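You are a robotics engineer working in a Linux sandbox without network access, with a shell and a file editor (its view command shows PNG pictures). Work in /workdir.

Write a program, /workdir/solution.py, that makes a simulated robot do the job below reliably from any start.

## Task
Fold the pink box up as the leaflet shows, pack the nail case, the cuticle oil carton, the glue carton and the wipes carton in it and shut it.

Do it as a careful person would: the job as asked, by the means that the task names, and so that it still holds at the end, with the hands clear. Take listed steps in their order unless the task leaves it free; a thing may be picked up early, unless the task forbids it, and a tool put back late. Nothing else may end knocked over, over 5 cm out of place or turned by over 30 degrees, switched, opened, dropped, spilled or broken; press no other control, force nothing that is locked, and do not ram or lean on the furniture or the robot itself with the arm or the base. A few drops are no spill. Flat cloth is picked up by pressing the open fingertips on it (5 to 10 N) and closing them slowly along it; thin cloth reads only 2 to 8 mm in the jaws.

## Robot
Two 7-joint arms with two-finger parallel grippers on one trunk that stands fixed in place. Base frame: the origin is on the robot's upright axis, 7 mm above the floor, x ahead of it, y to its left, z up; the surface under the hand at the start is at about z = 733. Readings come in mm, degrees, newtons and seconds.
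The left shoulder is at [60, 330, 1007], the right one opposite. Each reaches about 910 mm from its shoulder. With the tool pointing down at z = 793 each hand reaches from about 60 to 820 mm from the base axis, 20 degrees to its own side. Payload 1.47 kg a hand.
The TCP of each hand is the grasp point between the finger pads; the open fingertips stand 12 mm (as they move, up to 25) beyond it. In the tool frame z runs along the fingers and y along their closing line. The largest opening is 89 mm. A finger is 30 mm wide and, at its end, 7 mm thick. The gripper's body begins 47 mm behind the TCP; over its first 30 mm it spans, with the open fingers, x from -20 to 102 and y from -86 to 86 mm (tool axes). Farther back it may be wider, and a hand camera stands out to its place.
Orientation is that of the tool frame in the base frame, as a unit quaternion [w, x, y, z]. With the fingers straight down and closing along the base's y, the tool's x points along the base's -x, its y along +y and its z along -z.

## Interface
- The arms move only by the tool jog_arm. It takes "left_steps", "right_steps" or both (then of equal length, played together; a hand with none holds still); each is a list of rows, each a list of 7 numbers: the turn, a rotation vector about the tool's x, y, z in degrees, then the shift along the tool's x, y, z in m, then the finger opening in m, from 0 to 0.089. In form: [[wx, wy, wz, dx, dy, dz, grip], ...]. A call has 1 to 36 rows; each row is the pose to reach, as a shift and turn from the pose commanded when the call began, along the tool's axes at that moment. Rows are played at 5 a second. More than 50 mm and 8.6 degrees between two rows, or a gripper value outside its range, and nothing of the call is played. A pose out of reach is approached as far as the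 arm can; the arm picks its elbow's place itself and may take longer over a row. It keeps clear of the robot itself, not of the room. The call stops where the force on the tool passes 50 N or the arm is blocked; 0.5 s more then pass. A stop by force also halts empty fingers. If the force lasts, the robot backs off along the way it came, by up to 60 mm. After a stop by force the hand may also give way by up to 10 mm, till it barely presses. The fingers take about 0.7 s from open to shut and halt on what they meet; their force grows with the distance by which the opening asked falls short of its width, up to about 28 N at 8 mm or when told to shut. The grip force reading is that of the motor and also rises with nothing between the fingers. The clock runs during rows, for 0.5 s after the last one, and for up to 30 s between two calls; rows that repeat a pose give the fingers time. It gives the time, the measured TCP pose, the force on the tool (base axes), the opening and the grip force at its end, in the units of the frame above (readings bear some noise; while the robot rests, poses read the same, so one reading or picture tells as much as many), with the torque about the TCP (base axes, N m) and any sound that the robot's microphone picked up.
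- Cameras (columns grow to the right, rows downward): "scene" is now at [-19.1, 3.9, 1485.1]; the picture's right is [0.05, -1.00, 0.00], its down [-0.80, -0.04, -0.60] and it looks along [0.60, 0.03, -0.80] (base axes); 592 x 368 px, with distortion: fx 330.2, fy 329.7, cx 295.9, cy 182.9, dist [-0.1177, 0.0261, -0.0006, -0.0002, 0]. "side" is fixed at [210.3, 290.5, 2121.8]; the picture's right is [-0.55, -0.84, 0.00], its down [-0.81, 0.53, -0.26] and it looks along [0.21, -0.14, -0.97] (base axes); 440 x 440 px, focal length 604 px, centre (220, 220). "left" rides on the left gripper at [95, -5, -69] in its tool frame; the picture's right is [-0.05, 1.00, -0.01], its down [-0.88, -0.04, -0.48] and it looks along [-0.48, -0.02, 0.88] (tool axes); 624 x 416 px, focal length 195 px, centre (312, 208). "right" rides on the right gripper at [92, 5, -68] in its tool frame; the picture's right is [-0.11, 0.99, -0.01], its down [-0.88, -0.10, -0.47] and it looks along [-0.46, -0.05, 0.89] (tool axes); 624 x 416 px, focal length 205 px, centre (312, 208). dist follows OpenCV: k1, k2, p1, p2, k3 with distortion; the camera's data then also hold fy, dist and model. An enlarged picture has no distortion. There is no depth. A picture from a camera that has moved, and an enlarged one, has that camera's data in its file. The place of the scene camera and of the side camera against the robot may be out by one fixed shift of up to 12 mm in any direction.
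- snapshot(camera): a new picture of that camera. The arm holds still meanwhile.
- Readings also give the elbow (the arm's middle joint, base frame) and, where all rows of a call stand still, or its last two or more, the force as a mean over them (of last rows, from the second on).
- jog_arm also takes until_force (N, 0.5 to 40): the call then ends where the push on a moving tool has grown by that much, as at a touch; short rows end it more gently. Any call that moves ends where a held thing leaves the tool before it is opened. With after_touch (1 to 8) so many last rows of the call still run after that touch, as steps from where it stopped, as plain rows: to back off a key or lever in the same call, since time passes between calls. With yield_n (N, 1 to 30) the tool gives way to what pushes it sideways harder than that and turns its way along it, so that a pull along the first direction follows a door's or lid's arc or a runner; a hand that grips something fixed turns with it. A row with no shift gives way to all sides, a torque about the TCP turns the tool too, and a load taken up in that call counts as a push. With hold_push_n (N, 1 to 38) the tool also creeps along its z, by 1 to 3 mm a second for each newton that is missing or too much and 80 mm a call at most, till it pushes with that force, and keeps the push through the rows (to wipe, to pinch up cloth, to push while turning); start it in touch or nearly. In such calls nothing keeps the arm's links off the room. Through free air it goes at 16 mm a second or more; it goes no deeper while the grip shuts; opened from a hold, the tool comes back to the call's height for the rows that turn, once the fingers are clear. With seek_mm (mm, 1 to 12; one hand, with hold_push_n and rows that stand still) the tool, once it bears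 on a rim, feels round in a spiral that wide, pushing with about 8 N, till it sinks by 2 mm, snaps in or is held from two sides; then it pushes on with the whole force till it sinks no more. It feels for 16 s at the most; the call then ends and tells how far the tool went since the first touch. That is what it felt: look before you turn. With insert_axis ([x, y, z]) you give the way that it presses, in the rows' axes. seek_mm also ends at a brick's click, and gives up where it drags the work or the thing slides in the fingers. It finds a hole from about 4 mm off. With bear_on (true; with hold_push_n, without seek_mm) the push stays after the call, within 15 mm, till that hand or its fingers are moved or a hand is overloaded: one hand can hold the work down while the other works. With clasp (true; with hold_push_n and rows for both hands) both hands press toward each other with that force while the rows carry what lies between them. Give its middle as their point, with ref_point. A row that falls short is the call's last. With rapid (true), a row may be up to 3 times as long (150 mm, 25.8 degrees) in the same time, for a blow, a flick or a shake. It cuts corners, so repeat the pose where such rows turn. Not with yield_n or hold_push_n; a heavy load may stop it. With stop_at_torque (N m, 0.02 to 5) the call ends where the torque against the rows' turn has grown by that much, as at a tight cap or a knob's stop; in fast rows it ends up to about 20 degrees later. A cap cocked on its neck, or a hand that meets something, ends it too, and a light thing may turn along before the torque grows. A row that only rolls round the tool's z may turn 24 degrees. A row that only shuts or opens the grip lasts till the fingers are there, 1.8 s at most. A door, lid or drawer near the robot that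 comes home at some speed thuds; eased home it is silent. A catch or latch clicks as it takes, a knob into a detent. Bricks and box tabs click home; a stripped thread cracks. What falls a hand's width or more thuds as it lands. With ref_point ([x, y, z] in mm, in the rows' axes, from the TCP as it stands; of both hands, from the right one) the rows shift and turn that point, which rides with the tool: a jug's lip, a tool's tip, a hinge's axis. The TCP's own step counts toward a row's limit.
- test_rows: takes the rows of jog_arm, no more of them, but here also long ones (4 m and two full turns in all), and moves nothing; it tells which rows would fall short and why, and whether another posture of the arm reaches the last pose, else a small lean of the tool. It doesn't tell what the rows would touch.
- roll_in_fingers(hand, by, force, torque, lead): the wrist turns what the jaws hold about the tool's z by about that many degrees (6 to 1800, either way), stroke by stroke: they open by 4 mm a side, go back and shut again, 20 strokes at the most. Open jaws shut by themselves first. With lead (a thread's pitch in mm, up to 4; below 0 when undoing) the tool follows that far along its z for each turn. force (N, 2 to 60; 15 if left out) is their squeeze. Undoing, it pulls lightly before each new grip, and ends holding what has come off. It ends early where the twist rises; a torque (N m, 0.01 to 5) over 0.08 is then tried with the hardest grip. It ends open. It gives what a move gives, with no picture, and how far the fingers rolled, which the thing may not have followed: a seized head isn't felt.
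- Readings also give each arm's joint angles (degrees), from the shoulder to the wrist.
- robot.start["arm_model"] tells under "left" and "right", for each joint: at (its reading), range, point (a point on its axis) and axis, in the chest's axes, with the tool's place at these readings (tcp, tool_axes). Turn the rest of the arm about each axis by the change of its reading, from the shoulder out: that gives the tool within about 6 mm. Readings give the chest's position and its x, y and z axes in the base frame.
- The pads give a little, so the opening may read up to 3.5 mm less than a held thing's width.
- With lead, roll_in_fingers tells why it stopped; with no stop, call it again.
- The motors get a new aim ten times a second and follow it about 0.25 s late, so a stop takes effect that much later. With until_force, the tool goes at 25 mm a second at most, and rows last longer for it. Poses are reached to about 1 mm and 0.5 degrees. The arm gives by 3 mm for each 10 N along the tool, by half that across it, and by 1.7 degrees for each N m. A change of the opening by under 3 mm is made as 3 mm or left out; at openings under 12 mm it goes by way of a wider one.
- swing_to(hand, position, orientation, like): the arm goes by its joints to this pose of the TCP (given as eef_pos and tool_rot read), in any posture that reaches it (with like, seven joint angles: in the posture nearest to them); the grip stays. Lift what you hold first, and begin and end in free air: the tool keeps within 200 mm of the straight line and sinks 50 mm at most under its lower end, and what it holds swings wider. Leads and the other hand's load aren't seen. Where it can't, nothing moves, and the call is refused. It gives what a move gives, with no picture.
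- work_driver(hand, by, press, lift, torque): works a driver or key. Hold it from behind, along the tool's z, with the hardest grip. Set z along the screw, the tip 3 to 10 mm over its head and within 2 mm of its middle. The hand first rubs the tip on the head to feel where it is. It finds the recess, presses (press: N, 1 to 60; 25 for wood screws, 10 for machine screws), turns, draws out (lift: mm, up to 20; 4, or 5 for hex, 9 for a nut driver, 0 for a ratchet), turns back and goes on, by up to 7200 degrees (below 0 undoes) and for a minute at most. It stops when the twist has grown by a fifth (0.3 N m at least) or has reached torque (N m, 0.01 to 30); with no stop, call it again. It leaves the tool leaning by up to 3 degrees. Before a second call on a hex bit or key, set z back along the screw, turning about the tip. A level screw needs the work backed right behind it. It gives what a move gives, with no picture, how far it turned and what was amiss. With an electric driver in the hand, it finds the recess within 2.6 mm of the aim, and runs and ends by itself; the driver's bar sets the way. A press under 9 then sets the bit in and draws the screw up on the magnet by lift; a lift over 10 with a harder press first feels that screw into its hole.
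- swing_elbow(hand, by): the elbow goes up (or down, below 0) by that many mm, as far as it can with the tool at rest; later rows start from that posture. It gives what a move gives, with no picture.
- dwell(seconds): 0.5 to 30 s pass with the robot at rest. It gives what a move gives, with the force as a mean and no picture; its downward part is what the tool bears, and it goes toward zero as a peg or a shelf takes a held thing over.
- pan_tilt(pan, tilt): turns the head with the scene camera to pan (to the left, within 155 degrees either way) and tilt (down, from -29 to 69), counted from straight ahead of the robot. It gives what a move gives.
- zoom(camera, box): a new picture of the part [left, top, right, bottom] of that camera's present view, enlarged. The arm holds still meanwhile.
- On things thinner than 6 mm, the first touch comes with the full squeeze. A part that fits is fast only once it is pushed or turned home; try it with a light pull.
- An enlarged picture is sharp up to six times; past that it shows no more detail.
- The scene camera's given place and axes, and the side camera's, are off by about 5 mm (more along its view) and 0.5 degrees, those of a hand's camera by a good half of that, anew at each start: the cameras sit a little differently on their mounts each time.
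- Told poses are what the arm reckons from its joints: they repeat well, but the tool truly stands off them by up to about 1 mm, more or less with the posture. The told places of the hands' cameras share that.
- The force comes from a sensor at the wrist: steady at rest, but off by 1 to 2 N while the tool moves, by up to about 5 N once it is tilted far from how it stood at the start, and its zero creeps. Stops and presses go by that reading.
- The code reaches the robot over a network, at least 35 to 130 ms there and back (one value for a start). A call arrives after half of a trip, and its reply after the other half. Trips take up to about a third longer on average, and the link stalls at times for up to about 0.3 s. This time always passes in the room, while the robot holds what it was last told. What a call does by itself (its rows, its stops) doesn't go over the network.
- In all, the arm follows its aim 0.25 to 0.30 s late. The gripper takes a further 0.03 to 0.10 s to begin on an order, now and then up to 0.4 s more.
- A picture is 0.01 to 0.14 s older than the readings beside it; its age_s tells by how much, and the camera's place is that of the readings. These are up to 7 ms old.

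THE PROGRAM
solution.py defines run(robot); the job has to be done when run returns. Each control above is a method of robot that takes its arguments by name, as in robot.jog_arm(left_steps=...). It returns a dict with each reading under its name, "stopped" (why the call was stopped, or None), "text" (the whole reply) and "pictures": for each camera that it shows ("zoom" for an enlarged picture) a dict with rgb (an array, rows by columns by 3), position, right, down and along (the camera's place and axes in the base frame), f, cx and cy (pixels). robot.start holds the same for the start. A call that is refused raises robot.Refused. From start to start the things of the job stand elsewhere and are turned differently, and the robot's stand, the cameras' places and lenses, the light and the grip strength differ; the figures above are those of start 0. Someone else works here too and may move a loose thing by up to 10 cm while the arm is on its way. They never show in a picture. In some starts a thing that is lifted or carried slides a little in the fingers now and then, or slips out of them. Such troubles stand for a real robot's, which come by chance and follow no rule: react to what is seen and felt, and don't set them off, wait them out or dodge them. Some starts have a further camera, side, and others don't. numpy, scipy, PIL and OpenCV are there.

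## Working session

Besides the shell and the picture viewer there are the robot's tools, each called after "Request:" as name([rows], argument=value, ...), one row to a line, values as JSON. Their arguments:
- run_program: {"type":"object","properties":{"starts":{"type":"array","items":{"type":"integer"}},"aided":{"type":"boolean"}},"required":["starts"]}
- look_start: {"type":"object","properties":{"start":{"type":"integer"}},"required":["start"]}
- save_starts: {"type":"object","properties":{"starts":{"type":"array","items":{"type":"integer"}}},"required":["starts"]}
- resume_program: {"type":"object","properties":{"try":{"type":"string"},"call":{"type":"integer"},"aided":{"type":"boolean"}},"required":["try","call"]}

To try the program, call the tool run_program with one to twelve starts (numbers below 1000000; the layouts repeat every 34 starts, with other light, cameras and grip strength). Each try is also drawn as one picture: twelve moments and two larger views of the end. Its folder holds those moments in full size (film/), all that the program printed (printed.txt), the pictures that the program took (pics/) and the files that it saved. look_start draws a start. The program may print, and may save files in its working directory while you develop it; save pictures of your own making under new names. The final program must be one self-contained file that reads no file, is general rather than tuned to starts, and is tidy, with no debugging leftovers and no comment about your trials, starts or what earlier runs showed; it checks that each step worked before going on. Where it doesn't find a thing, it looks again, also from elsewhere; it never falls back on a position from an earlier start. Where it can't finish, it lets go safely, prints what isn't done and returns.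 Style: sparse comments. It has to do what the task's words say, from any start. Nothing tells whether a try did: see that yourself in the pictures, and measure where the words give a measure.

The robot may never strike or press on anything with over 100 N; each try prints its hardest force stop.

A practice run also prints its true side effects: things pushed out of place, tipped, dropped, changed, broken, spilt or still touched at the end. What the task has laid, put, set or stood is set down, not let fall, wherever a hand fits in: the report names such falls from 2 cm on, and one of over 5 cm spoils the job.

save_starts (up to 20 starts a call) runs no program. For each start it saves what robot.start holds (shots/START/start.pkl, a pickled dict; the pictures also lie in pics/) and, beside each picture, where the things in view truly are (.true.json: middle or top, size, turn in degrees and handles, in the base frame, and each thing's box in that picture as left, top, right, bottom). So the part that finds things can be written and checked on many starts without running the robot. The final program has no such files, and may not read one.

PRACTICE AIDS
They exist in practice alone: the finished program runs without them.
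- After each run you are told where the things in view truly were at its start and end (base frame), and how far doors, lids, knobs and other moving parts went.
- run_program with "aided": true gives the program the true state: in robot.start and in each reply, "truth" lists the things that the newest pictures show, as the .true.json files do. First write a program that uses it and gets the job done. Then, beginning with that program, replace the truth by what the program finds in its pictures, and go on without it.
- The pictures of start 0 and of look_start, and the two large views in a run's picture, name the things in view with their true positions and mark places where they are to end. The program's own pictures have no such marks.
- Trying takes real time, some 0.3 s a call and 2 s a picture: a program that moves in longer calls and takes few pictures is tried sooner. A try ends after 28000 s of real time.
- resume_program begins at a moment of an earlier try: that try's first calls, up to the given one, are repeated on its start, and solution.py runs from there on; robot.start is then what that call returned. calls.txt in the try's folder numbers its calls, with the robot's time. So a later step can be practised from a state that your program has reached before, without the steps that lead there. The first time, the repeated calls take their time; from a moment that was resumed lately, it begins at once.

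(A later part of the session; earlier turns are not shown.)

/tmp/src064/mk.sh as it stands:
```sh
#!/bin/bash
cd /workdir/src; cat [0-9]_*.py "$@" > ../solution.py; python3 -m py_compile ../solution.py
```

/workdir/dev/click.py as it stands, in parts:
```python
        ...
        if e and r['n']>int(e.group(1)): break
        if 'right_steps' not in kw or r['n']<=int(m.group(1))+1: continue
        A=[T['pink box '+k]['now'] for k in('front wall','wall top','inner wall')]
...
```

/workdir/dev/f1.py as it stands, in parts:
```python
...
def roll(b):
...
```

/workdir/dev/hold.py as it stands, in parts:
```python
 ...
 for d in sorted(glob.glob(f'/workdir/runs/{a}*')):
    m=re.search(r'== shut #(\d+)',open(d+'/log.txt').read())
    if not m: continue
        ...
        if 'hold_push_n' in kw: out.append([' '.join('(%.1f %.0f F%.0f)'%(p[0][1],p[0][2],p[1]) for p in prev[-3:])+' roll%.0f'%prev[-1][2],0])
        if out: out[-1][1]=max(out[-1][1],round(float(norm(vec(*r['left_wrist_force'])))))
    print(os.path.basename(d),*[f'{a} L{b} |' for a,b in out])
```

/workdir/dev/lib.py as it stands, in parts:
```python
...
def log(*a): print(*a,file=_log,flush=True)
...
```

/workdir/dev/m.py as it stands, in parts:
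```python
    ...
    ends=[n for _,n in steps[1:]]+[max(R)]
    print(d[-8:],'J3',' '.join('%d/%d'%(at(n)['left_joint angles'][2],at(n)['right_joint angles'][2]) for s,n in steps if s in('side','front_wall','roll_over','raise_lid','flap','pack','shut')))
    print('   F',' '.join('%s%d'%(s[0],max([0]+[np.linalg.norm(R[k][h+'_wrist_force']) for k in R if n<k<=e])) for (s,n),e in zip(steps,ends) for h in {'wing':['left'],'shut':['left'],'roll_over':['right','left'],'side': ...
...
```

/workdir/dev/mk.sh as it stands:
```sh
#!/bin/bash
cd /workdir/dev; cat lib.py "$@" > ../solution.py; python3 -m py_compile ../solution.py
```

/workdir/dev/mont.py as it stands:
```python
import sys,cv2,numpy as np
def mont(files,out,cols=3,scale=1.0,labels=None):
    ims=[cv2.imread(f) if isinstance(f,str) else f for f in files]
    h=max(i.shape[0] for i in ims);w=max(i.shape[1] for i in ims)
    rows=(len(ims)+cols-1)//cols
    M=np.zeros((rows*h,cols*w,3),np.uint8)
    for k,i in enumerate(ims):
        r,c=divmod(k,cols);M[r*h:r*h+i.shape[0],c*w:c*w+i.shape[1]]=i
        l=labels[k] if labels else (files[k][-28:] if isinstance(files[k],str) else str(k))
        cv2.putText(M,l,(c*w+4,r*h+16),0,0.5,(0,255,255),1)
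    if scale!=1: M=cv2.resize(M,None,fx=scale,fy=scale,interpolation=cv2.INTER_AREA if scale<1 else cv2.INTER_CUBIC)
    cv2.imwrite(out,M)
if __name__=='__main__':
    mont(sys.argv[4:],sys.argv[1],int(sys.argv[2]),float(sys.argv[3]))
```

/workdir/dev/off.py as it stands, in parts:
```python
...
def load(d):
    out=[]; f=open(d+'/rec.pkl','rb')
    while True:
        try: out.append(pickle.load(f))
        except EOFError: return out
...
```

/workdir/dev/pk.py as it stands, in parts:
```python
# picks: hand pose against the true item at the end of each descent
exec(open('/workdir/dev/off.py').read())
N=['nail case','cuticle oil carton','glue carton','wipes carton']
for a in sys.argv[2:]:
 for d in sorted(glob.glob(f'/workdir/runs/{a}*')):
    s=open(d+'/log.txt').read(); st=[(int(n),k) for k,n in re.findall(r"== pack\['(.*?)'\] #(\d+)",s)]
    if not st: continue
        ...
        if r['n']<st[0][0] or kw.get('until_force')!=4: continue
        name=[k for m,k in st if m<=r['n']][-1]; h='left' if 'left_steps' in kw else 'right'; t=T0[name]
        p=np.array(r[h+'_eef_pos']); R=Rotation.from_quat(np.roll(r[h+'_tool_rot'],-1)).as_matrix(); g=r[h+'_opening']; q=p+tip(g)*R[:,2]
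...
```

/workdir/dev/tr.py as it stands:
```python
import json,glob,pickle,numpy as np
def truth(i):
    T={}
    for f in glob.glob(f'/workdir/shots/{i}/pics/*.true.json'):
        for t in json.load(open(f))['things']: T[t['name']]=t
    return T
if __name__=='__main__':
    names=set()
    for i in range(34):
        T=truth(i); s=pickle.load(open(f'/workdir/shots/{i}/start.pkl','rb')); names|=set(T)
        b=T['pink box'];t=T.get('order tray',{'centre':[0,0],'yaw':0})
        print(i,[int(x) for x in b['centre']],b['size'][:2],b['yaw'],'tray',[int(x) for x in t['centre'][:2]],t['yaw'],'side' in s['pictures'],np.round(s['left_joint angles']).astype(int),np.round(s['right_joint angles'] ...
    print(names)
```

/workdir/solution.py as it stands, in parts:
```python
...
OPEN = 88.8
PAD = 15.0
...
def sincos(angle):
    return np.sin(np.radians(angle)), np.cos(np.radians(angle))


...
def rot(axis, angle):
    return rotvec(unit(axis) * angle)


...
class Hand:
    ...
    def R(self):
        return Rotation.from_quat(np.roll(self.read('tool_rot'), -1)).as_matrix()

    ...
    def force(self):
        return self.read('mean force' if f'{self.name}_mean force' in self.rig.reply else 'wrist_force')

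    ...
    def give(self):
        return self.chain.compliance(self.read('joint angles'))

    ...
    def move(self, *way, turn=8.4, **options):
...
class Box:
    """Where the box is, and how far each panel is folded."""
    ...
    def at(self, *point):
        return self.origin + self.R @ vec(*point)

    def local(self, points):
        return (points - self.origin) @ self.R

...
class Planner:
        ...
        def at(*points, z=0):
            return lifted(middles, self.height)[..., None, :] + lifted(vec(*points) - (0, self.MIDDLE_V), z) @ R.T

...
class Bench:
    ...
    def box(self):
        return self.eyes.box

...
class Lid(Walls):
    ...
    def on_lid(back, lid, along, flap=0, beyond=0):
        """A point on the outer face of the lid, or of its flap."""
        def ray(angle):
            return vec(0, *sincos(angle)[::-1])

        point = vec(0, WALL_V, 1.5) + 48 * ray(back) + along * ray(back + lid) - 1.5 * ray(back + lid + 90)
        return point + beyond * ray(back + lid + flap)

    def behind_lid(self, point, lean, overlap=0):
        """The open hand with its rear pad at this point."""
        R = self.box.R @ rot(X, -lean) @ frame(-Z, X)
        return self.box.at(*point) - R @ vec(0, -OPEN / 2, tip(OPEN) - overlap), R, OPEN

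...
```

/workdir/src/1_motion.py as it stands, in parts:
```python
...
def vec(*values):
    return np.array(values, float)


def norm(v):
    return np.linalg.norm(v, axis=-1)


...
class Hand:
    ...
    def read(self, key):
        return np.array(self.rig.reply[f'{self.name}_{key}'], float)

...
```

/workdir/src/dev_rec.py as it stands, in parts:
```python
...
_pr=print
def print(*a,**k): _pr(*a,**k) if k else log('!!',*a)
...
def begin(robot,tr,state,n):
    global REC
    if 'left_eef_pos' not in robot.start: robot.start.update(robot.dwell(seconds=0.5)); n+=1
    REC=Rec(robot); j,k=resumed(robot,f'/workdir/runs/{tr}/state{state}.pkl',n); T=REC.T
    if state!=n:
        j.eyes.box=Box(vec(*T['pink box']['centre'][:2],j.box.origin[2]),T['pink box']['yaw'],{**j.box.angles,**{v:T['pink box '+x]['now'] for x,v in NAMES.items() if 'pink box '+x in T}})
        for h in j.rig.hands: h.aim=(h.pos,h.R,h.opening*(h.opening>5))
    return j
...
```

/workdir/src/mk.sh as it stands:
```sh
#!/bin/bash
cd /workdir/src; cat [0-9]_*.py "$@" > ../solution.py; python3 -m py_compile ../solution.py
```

Request:
resume_program(try="076_start130", call=413, aided=true)

```text
start 130: the program ran to its end; ended at 600 s after 4 calls; force stops 0; side effects: order box front is still touched; order box roll is still touched; order box lid is still touched; picture: runs/077_start130/film.png
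truly, at the start (base frame, mm): pink box middle [531.0, 277.0, 738.0], turned 25.0 degrees; nail case middle [555.0, -62.0, 750.0], turned 78.0 degrees; pink box inside top [530.0, 278.0, 739.0], turned 25.0 degrees; cuticle oil carton middle [497.0, -175.0, 752.0], turned 157.0 degrees; glue carton middle [541.0, -120.0, 751.0], turned 155.0 degrees; wipes carton middle [520.0, -242.0, 749.0], turned 160.0 degrees; order tray middle [528.0, -147.0, 741.0], turned -100.0 degrees; pink box left side middle [430.0, 229.0, 738.0], turned to 0.0 degrees (shut 90.0, open 0.0); pink box left back ear middle [382.0, 334.0, 738.0], turned to 0.0 degrees (shut 90.0, open 0.0); pink box left front ear middle [481.0, 123.0, 738.0], turned to -0.0 degrees (shut 90.0, open 0.0); pink box back wall middle [481.0, 381.0, 738.0], turned to -0.0 degrees (shut 90.0, open 0.0); pink box front wall middle [580.0, 172.0, 738.0], turned to -0.0 degrees (shut 90.0, open 0.0); pink box wall top middle [592.0, 147.0, 738.0], turned to -0.0 degrees (shut 90.0, open 0.0); pink box left lid wing middle [342.0, 441.0, 738.0], turned to 0.0 degrees (shut 90.0, open 0.0); pink box inner wall middle [603.0, 123.0, 738.0], turned to 0.0 degrees (shut 90.0, open 0.0); pink box right side middle [631.0, 324.0, 738.0], turned to 0.0 degrees (shut 90.0, open 0.0)
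truly, at the end (base frame, mm): pink box middle [466.0, 159.0, 738.0], turned 14.0 degrees; nail case middle [423.0, 182.0, 749.0], turned -166.0 degrees; pink box inside top [465.0, 161.0, 739.0], turned 14.0 degrees; cuticle oil carton middle [451.0, 114.0, 751.0], turned -166.0 degrees; glue carton middle [487.0, 212.0, 750.0], turned -166.0 degrees; wipes carton middle [502.0, 166.0, 748.0], turned -166.0 degrees; pink box lid flap middle [470.0, 141.0, 926.0], turned to 51.7 degrees (shut 90.0, open 0.0); pink box right front ear middle [543.0, 88.0, 762.0], turned to 90.0 degrees (shut 90.0, open 0.0); pink box wall top middle [487.0, 74.0, 786.0], turned to 81.0 degrees (shut 90.0, open 0.0); pink box front wall middle [488.0, 70.0, 762.0], turned to 90.5 degrees (shut 90.0, open 0.0); pink box inner wall middle [487.0, 77.0, 763.0], turned to 98.0 degrees (shut 90.0, open 0.0); pink box lid middle [453.0, 208.0, 855.0], turned to 47.2 degrees (shut 90.0, open 0.0); pink box left front ear middle [432.0, 59.0, 762.0], turned to 90.0 degrees (shut 90.0, open 0.0); pink box left lid wing middle [379.0, 172.0, 847.0], turned to 94.5 degrees (shut 90.0, open 0.0); pink box right side middle [550.0, 180.0, 762.0], turned to 89.3 degrees (shut 90.0, open 0.0); pink box right lid wing middle [536.0, 212.0, 847.0], turned to 92.5 degrees (shut 90.0, open 0.0)
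truly, parts that move: pink box left side turns from 90 (shut) to 0 (open) degrees: 0 at the start, 0 to 150.7 on the way, 89.8 at the end; pink box left back ear turns from 90 (shut) to 0 (open) degrees: 0 at the start, -44.8 to 159.3 on the way, 90.8 at the end; pink box left front ear turns from 90 (shut) to 0 (open) degrees: -0 at the start, -44.9 to 159.8 on the way, 90 at the end; pink box back wall turns from 90 (shut) to 0 (open) degrees: -0 at the start, -0 to 89.4 on the way, 34.9 at the end; pink box front wall turns from 90 (shut) to 0 (open) degrees: -0 at the start, -0.1 to 90.5 on the way, 90.5 at the end; pink box wall top turns from 90 (shut) to 0 (open) degrees: -0 at the start, -0.1 to 97.6 on the way, 81 at the end; pink box left lid wing turns from 90 (shut) to 0 (open) degrees: 0 at the start, 0 to 164.6 on the way, 94.5 at the end; pink box inner wall turns from 90 (shut) to 0 (open) degrees: 0 at the start, 0 to 108.7 on the way, 98 at the end
[466.  159.  736.5] 14.0 0
left [-16.  -34.7 183.3] [0.0, 0.1, -1.0] [1.0, 0.0, 0.0] 88.8 [ 0.  -0.3  1.2] [0.04, 0.01, 0.0] [-69.4, -32.7, 89.1, 120.4, 30.7, 66.8, 18.8]
right [  49.4 -104.3   68.5] [0.01, 0.78, -0.62] [1.0, 0.0, 0.01] 0.0 [-2.1 -2.2 33.1] [0.51, 0.33, 0.1] [-4.0, 46.3, 37.7, 101.6, 42.8, 37.8, -26.8]
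{'lid flap': 51.7, 'right front ear': 90.0, 'wall top': 81.0, 'front wall': 90.5, 'inner wall': 98.0, 'lid': 47.2, 'left front ear': 90.0, 'left lid wing': 94.5, 'right side': 89.3, 'right lid wing': 92.5}
```

Request:
resume_program(try="076_start130", call=411, aided=true)

```text
start 130: the program ran to its end; ended at 598 s after 4 calls; force stops 0; side effects: order box front is still touched; order box roll is still touched; order box lid is still touched; order box flap is still touched; picture: runs/078_start130/film.png
truly, at the start (base frame, mm): pink box middle [531.0, 277.0, 738.0], turned 25.0 degrees; nail case middle [555.0, -62.0, 750.0], turned 78.0 degrees; pink box inside top [530.0, 278.0, 739.0], turned 25.0 degrees; cuticle oil carton middle [497.0, -175.0, 752.0], turned 157.0 degrees; glue carton middle [541.0, -120.0, 751.0], turned 155.0 degrees; wipes carton middle [520.0, -242.0, 749.0], turned 160.0 degrees; order tray middle [528.0, -147.0, 741.0], turned -100.0 degrees; pink box left side middle [430.0, 229.0, 738.0], turned to 0.0 degrees (shut 90.0, open 0.0); pink box left back ear middle [382.0, 334.0, 738.0], turned to 0.0 degrees (shut 90.0, open 0.0); pink box left front ear middle [481.0, 123.0, 738.0], turned to -0.0 degrees (shut 90.0, open 0.0); pink box back wall middle [481.0, 381.0, 738.0], turned to -0.0 degrees (shut 90.0, open 0.0); pink box front wall middle [580.0, 172.0, 738.0], turned to -0.0 degrees (shut 90.0, open 0.0); pink box wall top middle [592.0, 147.0, 738.0], turned to -0.0 degrees (shut 90.0, open 0.0); pink box left lid wing middle [342.0, 441.0, 738.0], turned to 0.0 degrees (shut 90.0, open 0.0); pink box inner wall middle [603.0, 123.0, 738.0], turned to 0.0 degrees (shut 90.0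, open 0.0); pink box right side middle [631.0, 324.0, 738.0], turned to 0.0 degrees (shut 90.0, open 0.0)
truly, at the end (base frame, mm): pink box middle [466.0, 159.0, 738.0], turned 14.0 degrees; nail case middle [423.0, 182.0, 749.0], turned -166.0 degrees; pink box inside top [465.0, 161.0, 739.0], turned 14.0 degrees; cuticle oil carton middle [451.0, 114.0, 751.0], turned -166.0 degrees; glue carton middle [487.0, 212.0, 750.0], turned -166.0 degrees; wipes carton middle [502.0, 166.0, 748.0], turned -166.0 degrees; pink box lid flap middle [480.0, 104.0, 876.0], turned to 73.0 degrees (shut 90.0, open 0.0); pink box right front ear middle [543.0, 88.0, 762.0], turned to 90.0 degrees (shut 90.0, open 0.0); pink box wall top middle [487.0, 74.0, 786.0], turned to 81.0 degrees (shut 90.0, open 0.0); pink box lid middle [459.0, 187.0, 837.0], turned to 61.8 degrees (shut 90.0, open 0.0); pink box front wall middle [488.0, 70.0, 762.0], turned to 90.5 degrees (shut 90.0, open 0.0); pink box inner wall middle [486.0, 77.0, 763.0], turned to 98.0 degrees (shut 90.0, open 0.0); pink box left lid wing middle [384.0, 154.0, 823.0], turned to 94.5 degrees (shut 90.0, open 0.0); pink box right lid wing middle [541.0, 193.0, 823.0], turned to 92.4 degrees (shut 90.0, open 0.0); pink box left front ear middle [432.0, 59.0, 762.0], turned to 90.0 degrees (shut 90.0, open 0.0); pink box left side middle [382.0, 138.0, 762.0], turned to 89.8 degrees (shut 90.0, open 0.0)
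truly, parts that move: pink box left side turns from 90 (shut) to 0 (open) degrees: 0 at the start, 0 to 150.7 on the way, 89.8 at the end; pink box left back ear turns from 90 (shut) to 0 (open) degrees: 0 at the start, -44.8 to 159.3 on the way, 90.8 at the end; pink box left front ear turns from 90 (shut) to 0 (open) degrees: -0 at the start, -44.9 to 159.8 on the way, 90 at the end; pink box back wall turns from 90 (shut) to 0 (open) degrees: -0 at the start, -0 to 89.4 on the way, 34.9 at the end; pink box front wall turns from 90 (shut) to 0 (open) degrees: -0 at the start, -0.1 to 90.5 on the way, 90.5 at the end; pink box wall top turns from 90 (shut) to 0 (open) degrees: -0 at the start, -0.1 to 97.6 on the way, 81 at the end; pink box left lid wing turns from 90 (shut) to 0 (open) degrees: 0 at the start, 0 to 164.6 on the way, 94.5 at the end; pink box inner wall turns from 90 (shut) to 0 (open) degrees: 0 at the start, 0 to 108.7 on the way, 98 at the end
[466.  159.  736.5] 14.0 0
left [-16.  -27.7 115.9] [0.0, 0.1, -1.0] [1.0, 0.0, 0.0] 89.1 [ 1.3 -1.   2.9] [0.08, 0.03, -0.01] [-76.2, -35.2, 99.2, 125.8, 36.5, 57.6, 15.5]
right [  49.4 -104.3   68.5] [0.01, 0.78, -0.62] [1.0, 0.0, 0.01] 0.0 [-2.3 -2.1 32.9] [0.54, 0.32, 0.05] [-4.0, 46.2, 37.7, 101.7, 42.8, 37.8, -26.8]
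{'lid flap': 73.0, 'right front ear': 90.0, 'wall top': 81.0, 'lid': 61.8, 'front wall': 90.5, 'inner wall': 98.0, 'left lid wing': 94.5, 'right lid wing': 92.4, 'left front ear': 90.0, 'left side': 89.8}
```

```bash
cd /workdir; cat > dev/sh.py <<'E'
# forces through the tucking stages
exec(open('/workdir/dev/off.py').read())
for a in sys.argv[1:]:
 for d in sorted(glob.glob(f'/workdir/runs/{a}*')):
    s=open(d+'/log.txt').read(); m=re.search(r'== shut #(\d+)',s)
    if not m: continue
    f=open(d+'/rec.pkl','rb'); T={}; out=[]; on=0
    while True:
        try: n,kw,r=pickle.load(f)
        except Exception: break
        T.update({t['name']:t for t in r.get('truth',[])})
        if r['n']<=int(m.group(1)): continue
        if kw.get('bear_on'): on=1; out.append('|')
        elif 'right_steps' in kw: on=0
        elif on and 'left_steps' in kw: out.append('%.0f'%norm(vec(*r['left_wrist_force']))); J=r['left_joint angles']
    print(os.path.basename(d).replace('start',''),np.int32(T['pink box']['centre'][:2]),T['pink box']['yaw'],' '.join(out),'J3=%.0f'%J[2])
E
python3 dev/sh.py 075 073 071
```

```text
075_76 [417 192] 13.0 | 0 0 1 1 1 4 8 6 5 5 6 6 5 6 1 J3=52
075_77 [420 303] 11.0 | 3 3 1 3 2 4 10 7 6 7 8 8 6 6 0 J3=28
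075_78 [459 157] -6.0 | 1 1 1 3 3 5 10 6 6 5 8 8 6 3 0 J3=76
075_79 [505 116] 10.0 | 1 1 2 3 3 5 10 7 6 6 7 7 7 5 1 J3=16
075_90 [440 277] 4.0 | 1 1 1 2 2 3 8 6 5 5 7 7 7 6 1 J3=-6
075_92 [486 211] 1.0 | 3 2 2 3 2 5 13 8 6 6 8 7 6 6 1 J3=4
075_93 [524 216] -1.0 | 1 1 1 3 2 3 9 6 5 5 7 7 6 5 0 J3=10
075_95 [454 145] -19.0 | 1 1 1 3 2 4 9 7 6 6 6 6 5 7 0 J3=11
073_71 [551  61] -4.0 | 1 1 1 1 2 4 8 8 5 5 6 6 5 5 1 J3=3
073_72 [477 153] 1.0 | 0 0 1 2 2 4 9 8 6 6 6 6 5 5 1 J3=44
073_73 [560  56] 0.0 | 0 1 1 1 2 4 7 7 6 5 6 5 5 2 5 1 J3=42
073_75 [565 125] 17.0 | 0 1 1 1 1 2 9 10 5 5 6 5 5 3 1 J3=22
073_90 [441 280] 3.0 | 1 1 1 3 2 3 8 6 5 5 6 9 6 5 1 J3=-6
073_92 [499 223] -5.0 | 2 2 1 4 5 7 9 7 6 6 15 6 1 | 2 1 1 1 4 9 6 6 6 9 9 9 5 1 J3=2
073_93 [526 223] -1.0 | 2 1 1 2 3 4 9 7 5 5 7 6 5 6 0 J3=-1
073_95 [454 147] -19.0 | 1 1 1 1 3 4 10 6 5 5 6 6 5 6 0 J3=10
071_40 [471  20] -8.0 | 3 3 2 4 2 4 8 8 6 6 6 6 5 5 1 J3=13
071_42 [406 200] 12.0 | 0 1 1 1 1 4 9 6 5 4 6 6 5 2 0 J3=54
071_44 [458 157] 0.0 | 1 0 1 1 2 4 10 5 5 5 6 5 5 5 0 J3=75
071_46 [487 172] -3.0 | 0 1 1 1 2 2 5 11 17 3 1 | 1 1 0 2 4 8 6 4 5 7 7 6 5 1 J3=32
071_49 [518 108] -6.0 | 0 0 1 3 2 3 9 7 6 5 7 7 5 7 1 J3=42
071_51 [497 143] -10.0 | 1 1 1 1 1 2 9 6 4 4 5 4 4 2 1 J3=56
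071_52 [509 161] -5.0 | 1 1 1 4 2 4 9 7 6 5 7 7 6 6 0 J3=58
071_54 [477 147] 13.0 | 1 0 1 1 3 4 8 6 4 5 7 7 6 6 1 J3=38
071_57 [420 189] -10.0 | 1 1 1 2 2 4 10 6 5 6 7 7 6 3 1 J3=64
071_60 [438 178] -5.0 | 2 2 1 3 3 4 10 7 5 6 7 8 6 5 1 J3=70
071_77 [427 299] 10.0 | 3 2 1 3 2 4 8 7 6 6 8 8 7 7 1 J3=31
071_90 [444 274] 3.0 | 1 1 1 1 1 3 10 7 5 5 6 5 5 5 1 J3=-6
```

```bash
cd /workdir && src/mk.sh && cmp solution.py final_076.py && echo same; cat > dev/sh2.py <<'E'
# angles and forces through the tucking stages
exec(open('/workdir/dev/off.py').read())
for a in sys.argv[1:]:
 for d in sorted(glob.glob(f'/workdir/runs/{a}*')):
    s=open(d+'/log.txt').read(); m=re.search(r'== shut #(\d+)',s)
    if not m: continue
    f=open(d+'/rec.pkl','rb'); T={}; on=0; print(os.path.basename(d),m.group(1))
    while True:
        try: n,kw,r=pickle.load(f)
        except Exception: break
        F={t['name']:t for t in r.get('truth',[])}; T.update(F)
        if r['n']<=int(m.group(1)): continue
        if kw.get('bear_on'): on=1
        elif 'right_steps' in kw: on=0
        elif on and 'left_steps' in kw:
            on+=1
            if not 4<on<12: continue
            B=T['pink box']; R=rot(Z,B['yaw']); c=vec(*B['centre'])-1.5*Z; Q=R.T@Rotation.from_quat(np.roll(r['left_tool_rot'],-1)).as_matrix()
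            L=(T['pink box lid']['centre']-c)@R
            print(' ',r['n'],'t%.1f'%r['time_s'],np.int32(((r['left_eef_pos']-c)@R).round()),'%.2f'%Q[1,2],'F',np.int32((vec(*r['left_wrist_force'])@R).round()),*['%.0f'%T['pink box '+k]['now'] for k in('lid','lid flap')],'lidmid',np.int32(L[1:].round()))
E
python3 dev/sh2.py 075_start92 075_start78 071_start46; sed -n 449,473p runs/076_start130/calls.txt | tr '\n' ';'
```

```text
same
075_start92 388
  403 t628.0 [-16 -47 127] -0.07 F [-1 -2  2] 57 52 lidmid [20 98]
  404 t629.0 [-16 -42 118] 0.04 F [ 0 -2  2] 61 61 lidmid [22 96]
  405 t630.2 [-16 -35 111] 0.11 F [-1 -3  3] 64 72 lidmid [25 96]
  406 t631.4 [-16 -26 105] 0.16 F [-4 -5 11] 64 92 lidmid [25 96]
  407 t632.5 [-15 -26 106] 0.07 F [-2 -3  7] 66 97 lidmid [24 94]
  408 t633.2 [-15 -26 103] 0.02 F [ 0 -3  5] 68 101 lidmid [21 90]
  409 t634.3 [-15 -26  97] -0.03 F [ 0 -5  4] 70 105 lidmid [18 86]
075_start78 409
  424 t650.1 [-15 -45 129] -0.07 F [-1 -1  3] 57 52 lidmid [20 98]
  425 t651.1 [-14 -40 121] 0.03 F [ 0 -1  2] 62 60 lidmid [24 96]
  426 t652.4 [-15 -34 113] 0.11 F [ 0 -2  4] 64 72 lidmid [25 96]
  427 t653.7 [-14 -24 107] 0.16 F [-1 -4  9] 64 93 lidmid [25 96]
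  428 t654.7 [-14 -25 107] 0.07 F [-1 -3  6] 66 98 lidmid [23 94]
  429 t655.6 [-14 -26 105] 0.01 F [ 0 -3  5] 68 101 lidmid [21 90]
  430 t656.6 [-14 -24  99] -0.03 F [ 1 -3  4] 70 105 lidmid [18 86]
071_start46 361
  376 t588.5 [-15 -50 126] -0.06 F [1 0 0] 58 52 lidmid [18 96]
  377 t589.5 [-15 -48 118] 0.03 F [ 0 -1  1] 60 56 lidmid [18 94]
  378 t590.8 [-15 -45 110] 0.11 F [ 1 -2  1] 67 59 lidmid [20 92]
  379 t592.1 [-16 -48 103] 0.15 F [ 0 -3  4] 70 57 lidmid [18 88]
  380 t593.1 [-16 -47 108] 0.10 F [-2  1 11] 67 55 lidmid [19 90]
  381 t593.9 [-16 -47 110] 0.08 F [-3  0 17] 66 54 lidmid [19 90]
  382 t595.1 [-15 -48 110] 0.09 F [ 0 -1  3] 65 56 lidmid [18 92]
  403 t641.0 [-15 -41 119] 0.03 F [-1 -2  1] 65 57 lidmid [24 96]
  404 t642.2 [-14 -35 112] 0.11 F [-1 -3  3] 65 71 lidmid [24 96]
  405 t643.5 [-14 -24 105] 0.15 F [-1 -4  7] 65 92 lidmid [25 96]
  406 t644.5 [-14 -24 106] 0.07 F [ 0 -3  5] 66 97 lidmid [23 94]
  407 t645.3 [-14 -26 103] 0.01 F [ 0 -3  3] 68 100 lidmid [20 90]
  408 t646.3 [-14 -25  97] -0.03 F [-1 -3  4] 71 105 lidmid [17 84]
  409 t647.3 [-14 -26  89] -0.03 F [-1 -5  5] 75 109 lidmid [14 80]
449 651.7 s snapshot;450 654.4 s jog_arm;451 655.6 s jog_arm;452 656.8 s jog_arm;453 659.3 s jog_arm;454 663.5 s jog_arm;455 664.9 s jog_arm;456 665.8 s jog_arm;457 667.0 s jog_arm;458 668.1 s jog_arm;459 669.1 s jog_arm;460 669.9 s jog_arm;461 670.8 s jog_arm;462 671.8 s jog_arm;463 672.7 s jog_arm;464 673.7 s jog_arm;465 675.9 s jog_arm;466 679.4 s jog_arm;467 681.0 s jog_arm;468 683.7 s jog_arm;469 692.3 s dwell;470 692.3 s zoom;471 692.4 s snapshot;472 692.5 s snapshot;473 698.6 s jog_arm;
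```

```bash
cd /workdir && ls runs/078_start130/pics && python3 - <<'E'
from PIL import Image
import glob
fs=sorted(glob.glob('/workdir/runs/078_start130/pics/*.png'))[-2:]
im=[Image.open(f) for f in fs]; W=sum(i.width for i in im); o=Image.new('RGB',(W,max(i.height for i in im))); x=0
for i in im: o.paste(i,(x,0)); x+=i.width
o.save('/workdir/v/jam130.png'); print(fs)
E
```

```text
457_scene.json
457_scene.png
458_left.json
458_left.png
459_right.json
459_right.png
['/workdir/runs/078_start130/pics/458_left.png', '/workdir/runs/078_start130/pics/459_right.png']
```

View /workdir/v/jam130.png

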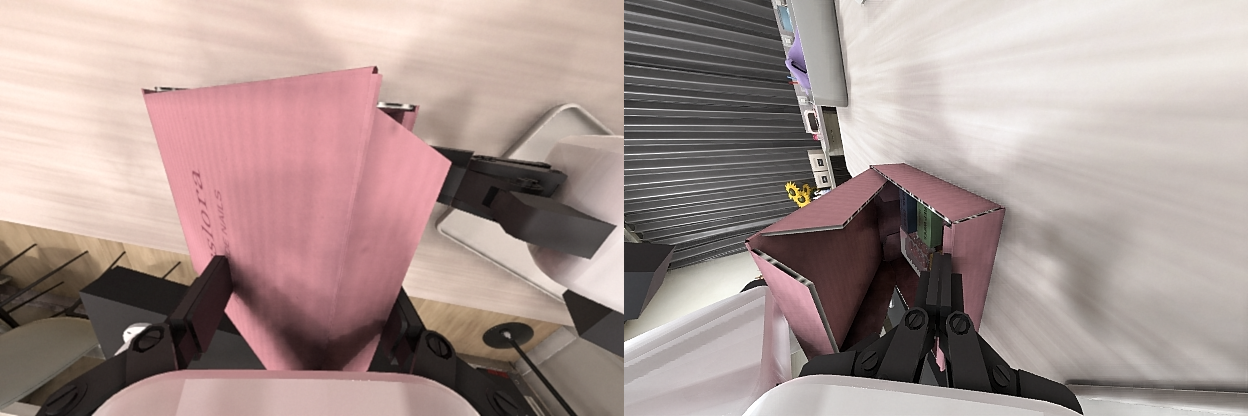

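```bash
cd /workdir; cat > src/dev_e.py <<'E'

def run(robot):
    j=begin(robot,'075_start78',409,405); hand=j.left; self=j; T=REC.T
    j.eyes.box=Box(vec(*T['pink box']['centre'])-1.5*Z,T['pink box']['yaw'],j.box.angles); true=j.box
    hand.aim=(hand.pos-hand.give@hand.force,hand.R,OPEN)
    def s(m):
        L=true.local(vec(*T['pink box lid']['centre'])); a=180-np.degrees(np.arcsin(min(1,(L[2]-49.2)/86.5)))
        _pr(m,np.int32(true.local(hand.pos).round())[1:],'%.2f g%.0f'%(hand.R[:,2]@true.v,hand.opening),np.int32(np.round(hand.force@true.R)),'ang %.0f lid %.0f flap %.0f'%(a,T['pink box lid']['now'],T['pink box lid flap']['now']))
    creased=1
    def pose(angle, along, lean, upright=90, overlap=0):
        back = min(angle - creased, upright)
        return self.behind_lid(self.on_lid(back, angle - back, along) - PAD * X, lean, overlap)
    def tucking(angle, tilt, flap):
        sin, cos = sincos(tilt)
        depth, end = OPEN * sin - 1.5, 40 * vec(*sincos(flap))
        beyond = end[1] - (depth - end[0]) * sin / cos if depth > end[0] else depth * end[1] / end[0]
        along = self.LENGTH + 1.6 + beyond - OPEN * cos
        return pose(angle, along, 180 - angle - tilt, np.interp(angle, [148, 180], [86, 88]))
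    s('start')
    for stage in STAGES:
        hand.move(5, tucking(*stage), turn=3); s(stage)
        if norm(hand.force)>32: break
E
src/mk.sh dev_rec.py dev_e.py; echo "STAGES=((148, 28, 50), (148, 34, 66), (148, 38, 82), (148, 40, 100), (150, 33, 102),(153, 27, 104), (157, 21, 108))" >> solution.py
```

```text
(no output)
```

Request:
resume_program(try="076_start130", call=405, aided=true)

```text
start 130: the program ran to its end; ended at 597 s after 7 calls; force stops 0; side effects: order box front is still touched; order box roll is still touched; order box lid is still touched; order box flap is still touched; picture: runs/079_start130/film.png
truly, at the start (base frame, mm): pink box middle [531.0, 277.0, 738.0], turned 25.0 degrees; nail case middle [555.0, -62.0, 750.0], turned 78.0 degrees; pink box inside top [530.0, 278.0, 739.0], turned 25.0 degrees; cuticle oil carton middle [497.0, -175.0, 752.0], turned 157.0 degrees; glue carton middle [541.0, -120.0, 751.0], turned 155.0 degrees; wipes carton middle [520.0, -242.0, 749.0], turned 160.0 degrees; order tray middle [528.0, -147.0, 741.0], turned -100.0 degrees; pink box left side middle [430.0, 229.0, 738.0], turned to 0.0 degrees (shut 90.0, open 0.0); pink box left back ear middle [382.0, 334.0, 738.0], turned to 0.0 degrees (shut 90.0, open 0.0); pink box left front ear middle [481.0, 123.0, 738.0], turned to -0.0 degrees (shut 90.0, open 0.0); pink box back wall middle [481.0, 381.0, 738.0], turned to -0.0 degrees (shut 90.0, open 0.0); pink box front wall middle [580.0, 172.0, 738.0], turned to -0.0 degrees (shut 90.0, open 0.0); pink box wall top middle [592.0, 147.0, 738.0], turned to -0.0 degrees (shut 90.0, open 0.0); pink box left lid wing middle [342.0, 441.0, 738.0], turned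 to 0.0 degrees (shut 90.0, open 0.0); pink box inner wall middle [603.0, 123.0, 738.0], turned to 0.0 degrees (shut 90.0, open 0.0); pink box right side middle [631.0, 324.0, 738.0], turned to 0.0 degrees (shut 90.0, open 0.0)
truly, at the end (base frame, mm): pink box middle [466.0, 159.0, 738.0], turned 14.0 degrees; nail case middle [423.0, 182.0, 749.0], turned -166.0 degrees; pink box inside top [465.0, 161.0, 739.0], turned 14.0 degrees; cuticle oil carton middle [451.0, 114.0, 751.0], turned -166.0 degrees; glue carton middle [487.0, 211.0, 750.0], turned -166.0 degrees; wipes carton middle [502.0, 166.0, 748.0], turned -166.0 degrees; pink box lid flap middle [482.0, 96.0, 840.0], turned to 100.1 degrees (shut 90.0, open 0.0); pink box right front ear middle [543.0, 88.0, 762.0], turned to 90.0 degrees (shut 90.0, open 0.0); pink box lid middle [461.0, 176.0, 822.0], turned to 70.6 degrees (shut 90.0, open 0.0); pink box wall top middle [487.0, 74.0, 786.0], turned to 81.0 degrees (shut 90.0, open 0.0); pink box front wall middle [488.0, 70.0, 762.0], turned to 90.5 degrees (shut 90.0, open 0.0); pink box inner wall middle [486.0, 77.0, 763.0], turned to 98.0 degrees (shut 90.0, open 0.0); pink box left lid wing middle [386.0, 146.0, 807.0], turned to 94.1 degrees (shut 90.0, open 0.0); pink box right lid wing middle [543.0, 186.0, 807.0], turned to 92.0 degrees (shut 90.0, open 0.0); pink box left front ear middle [432.0, 59.0, 762.0], turned to 90.0 degrees (shut 90.0, open 0.0); pink box left side middle [382.0, 138.0, 762.0], turned to 89.8 degrees (shut 90.0, open 0.0)
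truly, parts that move: pink box left side turns from 90 (shut) to 0 (open) degrees: 0 at the start, 0 to 150.7 on the way, 89.8 at the end; pink box left back ear turns from 90 (shut) to 0 (open) degrees: 0 at the start, -44.8 to 159.3 on the way, 90.8 at the end; pink box left front ear turns from 90 (shut) to 0 (open) degrees: -0 at the start, -44.9 to 159.8 on the way, 90 at the end; pink box back wall turns from 90 (shut) to 0 (open) degrees: -0 at the start, -0 to 89.4 on the way, 34.9 at the end; pink box front wall turns from 90 (shut) to 0 (open) degrees: -0 at the start, -0.1 to 90.5 on the way, 90.5 at the end; pink box wall top turns from 90 (shut) to 0 (open) degrees: -0 at the start, -0.1 to 97.6 on the way, 81 at the end; pink box left lid wing turns from 90 (shut) to 0 (open) degrees: 0 at the start, 0 to 164.6 on the way, 94.1 at the end; pink box inner wall turns from 90 (shut) to 0 (open) degrees: 0 at the start, 0 to 108.7 on the way, 98 at the end
start [-58 139] -0.03 g89 [0 0 2] ang 144 lid 54 flap 51
(148, 28, 50) [-48 129] -0.07 g89 [0 0 1] ang 146 lid 56 flap 51
(148, 34, 66) [-43 120] 0.03 g89 [-1 -1  3] ang 147 lid 60 flap 58
(148, 38, 82) [-36 113] 0.10 g89 [ 0 -2  4] ang 148 lid 64 flap 69
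(148, 40, 100) [-26 107] 0.15 g90 [-2 -5 11] ang 148 lid 64 flap 87
(150, 33, 102) [-27 108] 0.07 g90 [-1 -3  8] ang 148 lid 66 flap 92
(153, 27, 104) [-28 104] 0.01 g90 [ 0 -3  6] ang 151 lid 68 flap 97
(157, 21, 108) [-27  99] -0.03 g89 [ 1 -4  5] ang 155 lid 71 flap 100
```

```bash
cd /workdir && python3 - <<'E'
s=open('/workdir/src/dev_e.py').read(); i=s.index("    s('start')")
open('/workdir/src/dev_e.py','w').write(s[:i]+'''    for name,stages,offs in TRIALS:
      for dv,dz in offs:
        j.eyes.box=Box(true.at(0,dv,dz),true.yaw,true.angles); out=[]; done=[]
        try:
            for stage in stages:
                done.append(stage); hand.move(5, tucking(*stage), turn=3); out.append('%.0fN/%.0f'%(norm(hand.force),T['pink box lid flap']['now']))
                if norm(hand.force)>28: break
        except Failed as e: out.append(str(e)[:60])
        _pr(name,dv,dz,*out)
        hand.move(5,*[tucking(*x) for x in done[::-1]],pose(144,131.5,2),20,pose(120,153,2),pose(132,142,2),pose(144,131.5,2))
''')
E
src/mk.sh dev_rec.py dev_e.py; cat >> solution.py <<'E'
A=((148, 28, 50), (148, 34, 66), (148, 38, 82), (148, 40, 100), (150, 33, 102),(153, 27, 104))
B=((148, 26, 50), (148, 31, 66), (148, 35, 82), (148, 37, 100), (150, 33, 104),(153, 27, 106))
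C=((148, 28, 50), (148, 34, 68), (147, 38, 86), (146, 40, 104), (149, 33, 106),(153, 27, 106))
TRIALS=[('A',A,[(0,0),(-2.5,0),(0,-2.5),(2.5,0),(0,2.5)]),('B',B,[(0,0),(-2.5,0),(0,-2.5),(2.5,0),(0,2.5)]),('C',C,[(0,0),(-2.5,0),(0,-2.5),(2.5,0)])]
E
```

```text
(no output)
```

Request:
resume_program(try="076_start130", call=405, aided=true)

```text
start 130: the program ran to its end; ended at 754 s after 101 calls; force stops 0; side effects: order box front is still touched; order box roll is still touched; order box lid is still touched; picture: runs/080_start130/film.png
truly, at the start (base frame, mm): pink box middle [531.0, 277.0, 738.0], turned 25.0 degrees; nail case middle [555.0, -62.0, 750.0], turned 78.0 degrees; pink box inside top [530.0, 278.0, 739.0], turned 25.0 degrees; cuticle oil carton middle [497.0, -175.0, 752.0], turned 157.0 degrees; glue carton middle [541.0, -120.0, 751.0], turned 155.0 degrees; wipes carton middle [520.0, -242.0, 749.0], turned 160.0 degrees; order tray middle [528.0, -147.0, 741.0], turned -100.0 degrees; pink box left side middle [430.0, 229.0, 738.0], turned to 0.0 degrees (shut 90.0, open 0.0); pink box left back ear middle [382.0, 334.0, 738.0], turned to 0.0 degrees (shut 90.0, open 0.0); pink box left front ear middle [481.0, 123.0, 738.0], turned to -0.0 degrees (shut 90.0, open 0.0); pink box back wall middle [481.0, 381.0, 738.0], turned to -0.0 degrees (shut 90.0, open 0.0); pink box front wall middle [580.0, 172.0, 738.0], turned to -0.0 degrees (shut 90.0, open 0.0); pink box wall top middle [592.0, 147.0, 738.0], turned to -0.0 degrees (shut 90.0, open 0.0); pink box left lid wing middle [342.0, 441.0, 738.0], turned to 0.0 degrees (shut 90.0, open 0.0); pink box inner wall middle [603.0, 123.0, 738.0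], turned to 0.0 degrees (shut 90.0, open 0.0); pink box right side middle [631.0, 324.0, 738.0], turned to 0.0 degrees (shut 90.0, open 0.0)
truly, at the end (base frame, mm): pink box middle [462.0, 155.0, 738.0], turned 19.0 degrees; nail case middle [423.0, 156.0, 749.0], turned -160.0 degrees; pink box inside top [461.0, 156.0, 739.0], turned 19.0 degrees; cuticle oil carton middle [452.0, 107.0, 751.0], turned -161.0 degrees; glue carton middle [482.0, 202.0, 750.0], turned -161.0 degrees; wipes carton middle [499.0, 161.0, 748.0], turned -162.0 degrees; pink box lid flap middle [481.0, 99.0, 879.0], turned to 64.8 degrees (shut 90.0, open 0.0); pink box right front ear middle [545.0, 90.0, 762.0], turned to 90.0 degrees (shut 90.0, open 0.0); pink box wall top middle [490.0, 72.0, 786.0], turned to 86.8 degrees (shut 90.0, open 0.0); pink box front wall middle [492.0, 68.0, 762.0], turned to 90.5 degrees (shut 90.0, open 0.0); pink box inner wall middle [489.0, 75.0, 762.0], turned to 92.3 degrees (shut 90.0, open 0.0); pink box lid middle [453.0, 181.0, 837.0], turned to 60.8 degrees (shut 90.0, open 0.0); pink box left lid wing middle [381.0, 142.0, 824.0], turned to 92.5 degrees (shut 90.0, open 0.0); pink box right side middle [544.0, 183.0, 762.0], turned to 89.1 degrees (shut 90.0, open 0.0); pink box right lid wing middle [535.0, 195.0, 824.0], turned to 91.3 degrees (shut 90.0, open 0.0); pink box left side middle [380.0, 127.0, 762.0], turned to 89.1 degrees (shut 90.0, open 0.0)
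truly, parts that move: pink box left side turns from 90 (shut) to 0 (open) degrees: 0 at the start, 0 to 89.8 on the way, 89.1 at the end; pink box left back ear turns from 90 (shut) to 0 (open) degrees: 0 at the start, 0 to 0 on the way, 0 at the end; pink box left front ear turns from 90 (shut) to 0 (open) degrees: -0 at the start, -0 to -0 on the way, -0 at the end; pink box back wall turns from 90 (shut) to 0 (open) degrees: -0 at the start, -0 to -0 on the way, -0 at the end; pink box front wall turns from 90 (shut) to 0 (open) degrees: -0 at the start, -0 to 90.5 on the way, 90.5 at the end; pink box wall top turns from 90 (shut) to 0 (open) degrees: -0 at the start, -0 to 86.8 on the way, 86.8 at the end; pink box left lid wing turns from 90 (shut) to 0 (open) degrees: 0 at the start, 0 to 94.6 on the way, 92.5 at the end; pink box inner wall turns from 90 (shut) to 0 (open) degrees: 0 at the start, 0 to 98 on the way, 92.3 at the end
A 0 0 2N/51 3N/61 5N/70 13N/90 8N/95 6N/98
A -2.5 0 1N/53 2N/58 5N/74 10N/97 7N/99 6N/101
A 0 -2.5 3N/55 3N/72 4N/85 6N/104 6N/104 6N/108
A 2.5 0 2N/60 3N/70 4N/84 6N/103 7N/105 6N/108
A 0 2.5 1N/61 2N/63 4N/76 9N/96 6N/100 6N/104
B 0 0 2N/61 2N/68 4N/84 5N/102 6N/105 5N/109
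B -2.5 0 1N/62 3N/66 4N/81 4N/100 6N/103 6N/106
B 0 -2.5 2N/62 2N/73 3N/86 4N/104 5N/108 5N/110
B 2.5 0 2N/63 2N/73 3N/86 5N/104 6N/108 5N/111
B 0 2.5 1N/64 3N/66 3N/80 6N/101 7N/104 5N/108
C 0 0 1N/63 3N/70 4N/88 5N/106 5N/107 5N/109
C -2.5 0 2N/64 2N/67 4N/84 5N/106 6N/105 5N/106
C 0 -2.5 2N/64 4N/72 4N/90 5N/108 5N/109 4N/110
C 2.5 0 1N/65 3N/72 4N/89 6N/108 6N/107 5N/110
```

```bash
cd /workdir && sed -i '$d' src/dev_e.py && tail -3 src/dev_e.py | cut -c1-80 && cat > dev/tk.sh <<'E'
#!/bin/bash
cd /workdir; src/mk.sh dev_rec.py dev_e.py; cat >> solution.py <<F
A=((148, 28, 50), (148, 34, 66), (148, 38, 82), (148, 40, 100), (150, 33, 102),(153, 27, 104),(157, 21, 108))
B=((148, 26, 50), (148, 31, 66), (148, 35, 82), (148, 37, 100), (150, 33, 104),(153, 27, 106),(157, 21, 108))
D=((148, 26, 54), (148, 31, 72), (148, 35, 88), (148, 37, 102), (150, 33, 104),(153, 27, 106),(157, 21, 108))
TRIALS=[('$1',$1,[($2,$3)])]
F
E
chmod +x dev/tk.sh; dev/tk.sh A -2.5 1
```

```text
                if norm(hand.force)>28: break
        except Failed as e: out.append(str(e)[:60])
        _pr(name,dv,dz,*out)
```

Request:
resume_program(try="076_start130", call=405, aided=true)

```text
start 130: the program ran to its end; ended at 596 s after 6 calls; force stops 0; side effects: order box front is still touched; order box roll is still touched; order box lid is still touched; order box flap is still touched; picture: runs/081_start130/film.png
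truly, at the start (base frame, mm): pink box middle [531.0, 277.0, 738.0], turned 25.0 degrees; nail case middle [555.0, -62.0, 750.0], turned 78.0 degrees; pink box inside top [530.0, 278.0, 739.0], turned 25.0 degrees; cuticle oil carton middle [497.0, -175.0, 752.0], turned 157.0 degrees; glue carton middle [541.0, -120.0, 751.0], turned 155.0 degrees; wipes carton middle [520.0, -242.0, 749.0], turned 160.0 degrees; order tray middle [528.0, -147.0, 741.0], turned -100.0 degrees; pink box left side middle [430.0, 229.0, 738.0], turned to 0.0 degrees (shut 90.0, open 0.0); pink box left back ear middle [382.0, 334.0, 738.0], turned to 0.0 degrees (shut 90.0, open 0.0); pink box left front ear middle [481.0, 123.0, 738.0], turned to -0.0 degrees (shut 90.0, open 0.0); pink box back wall middle [481.0, 381.0, 738.0], turned to -0.0 degrees (shut 90.0, open 0.0); pink box front wall middle [580.0, 172.0, 738.0], turned to -0.0 degrees (shut 90.0, open 0.0); pink box wall top middle [592.0, 147.0, 738.0], turned to -0.0 degrees (shut 90.0, open 0.0); pink box left lid wing middle [342.0, 441.0, 738.0], turned to 0.0 degrees (shut 90.0, open 0.0); pink box inner wall middle [603.0, 123.0, 738.0], turned to 0.0 degrees (shut 90.0, open 0.0); pink box right side middle [631.0, 324.0, 738.0], turned to 0.0 degrees (shut 90.0, open 0.0)
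truly, at the end (base frame, mm): pink box middle [466.0, 159.0, 738.0], turned 14.0 degrees; nail case middle [423.0, 182.0, 749.0], turned -166.0 degrees; pink box inside top [465.0, 161.0, 739.0], turned 14.0 degrees; cuticle oil carton middle [451.0, 114.0, 751.0], turned -166.0 degrees; glue carton middle [487.0, 212.0, 750.0], turned -166.0 degrees; wipes carton middle [502.0, 166.0, 748.0], turned -166.0 degrees; pink box lid flap middle [481.0, 100.0, 872.0], turned to 68.6 degrees (shut 90.0, open 0.0); pink box right front ear middle [543.0, 88.0, 762.0], turned to 90.0 degrees (shut 90.0, open 0.0); pink box wall top middle [487.0, 74.0, 786.0], turned to 81.0 degrees (shut 90.0, open 0.0); pink box lid middle [459.0, 185.0, 834.0], turned to 63.5 degrees (shut 90.0, open 0.0); pink box front wall middle [488.0, 70.0, 762.0], turned to 90.5 degrees (shut 90.0, open 0.0); pink box inner wall middle [486.0, 77.0, 763.0], turned to 98.0 degrees (shut 90.0, open 0.0); pink box left lid wing middle [384.0, 152.0, 820.0], turned to 94.5 degrees (shut 90.0, open 0.0); pink box right lid wing middle [541.0, 192.0, 820.0], turned to 92.4 degrees (shut 90.0, open 0.0); pink box right side middle [550.0, 180.0, 762.0], turned to 89.3 degrees (shut 90.0, open 0.0); pink box left side middle [382.0, 138.0, 762.0], turned to 89.8 degrees (shut 90.0, open 0.0)
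truly, parts that move: pink box left side turns from 90 (shut) to 0 (open) degrees: 0 at the start, 0 to 89.8 on the way, 89.8 at the end; pink box left back ear turns from 90 (shut) to 0 (open) degrees: 0 at the start, 0 to 0 on the way, 0 at the end; pink box left front ear turns from 90 (shut) to 0 (open) degrees: -0 at the start, -0 to -0 on the way, -0 at the end; pink box back wall turns from 90 (shut) to 0 (open) degrees: -0 at the start, -0 to -0 on the way, -0 at the end; pink box front wall turns from 90 (shut) to 0 (open) degrees: -0 at the start, -0 to 90.5 on the way, 90.5 at the end; pink box wall top turns from 90 (shut) to 0 (open) degrees: -0 at the start, -0 to 81 on the way, 81 at the end; pink box left lid wing turns from 90 (shut) to 0 (open) degrees: 0 at the start, 0 to 94.6 on the way, 94.5 at the end; pink box inner wall turns from 90 (shut) to 0 (open) degrees: 0 at the start, 0 to 98 on the way, 98 at the end
A -2.5 1 2N/51 2N/54 5N/62 15N/80 22N/70 30N/69
```

```bash
cd /workdir && dev/tk.sh D -2.5 1
```

```text
(no output)
```

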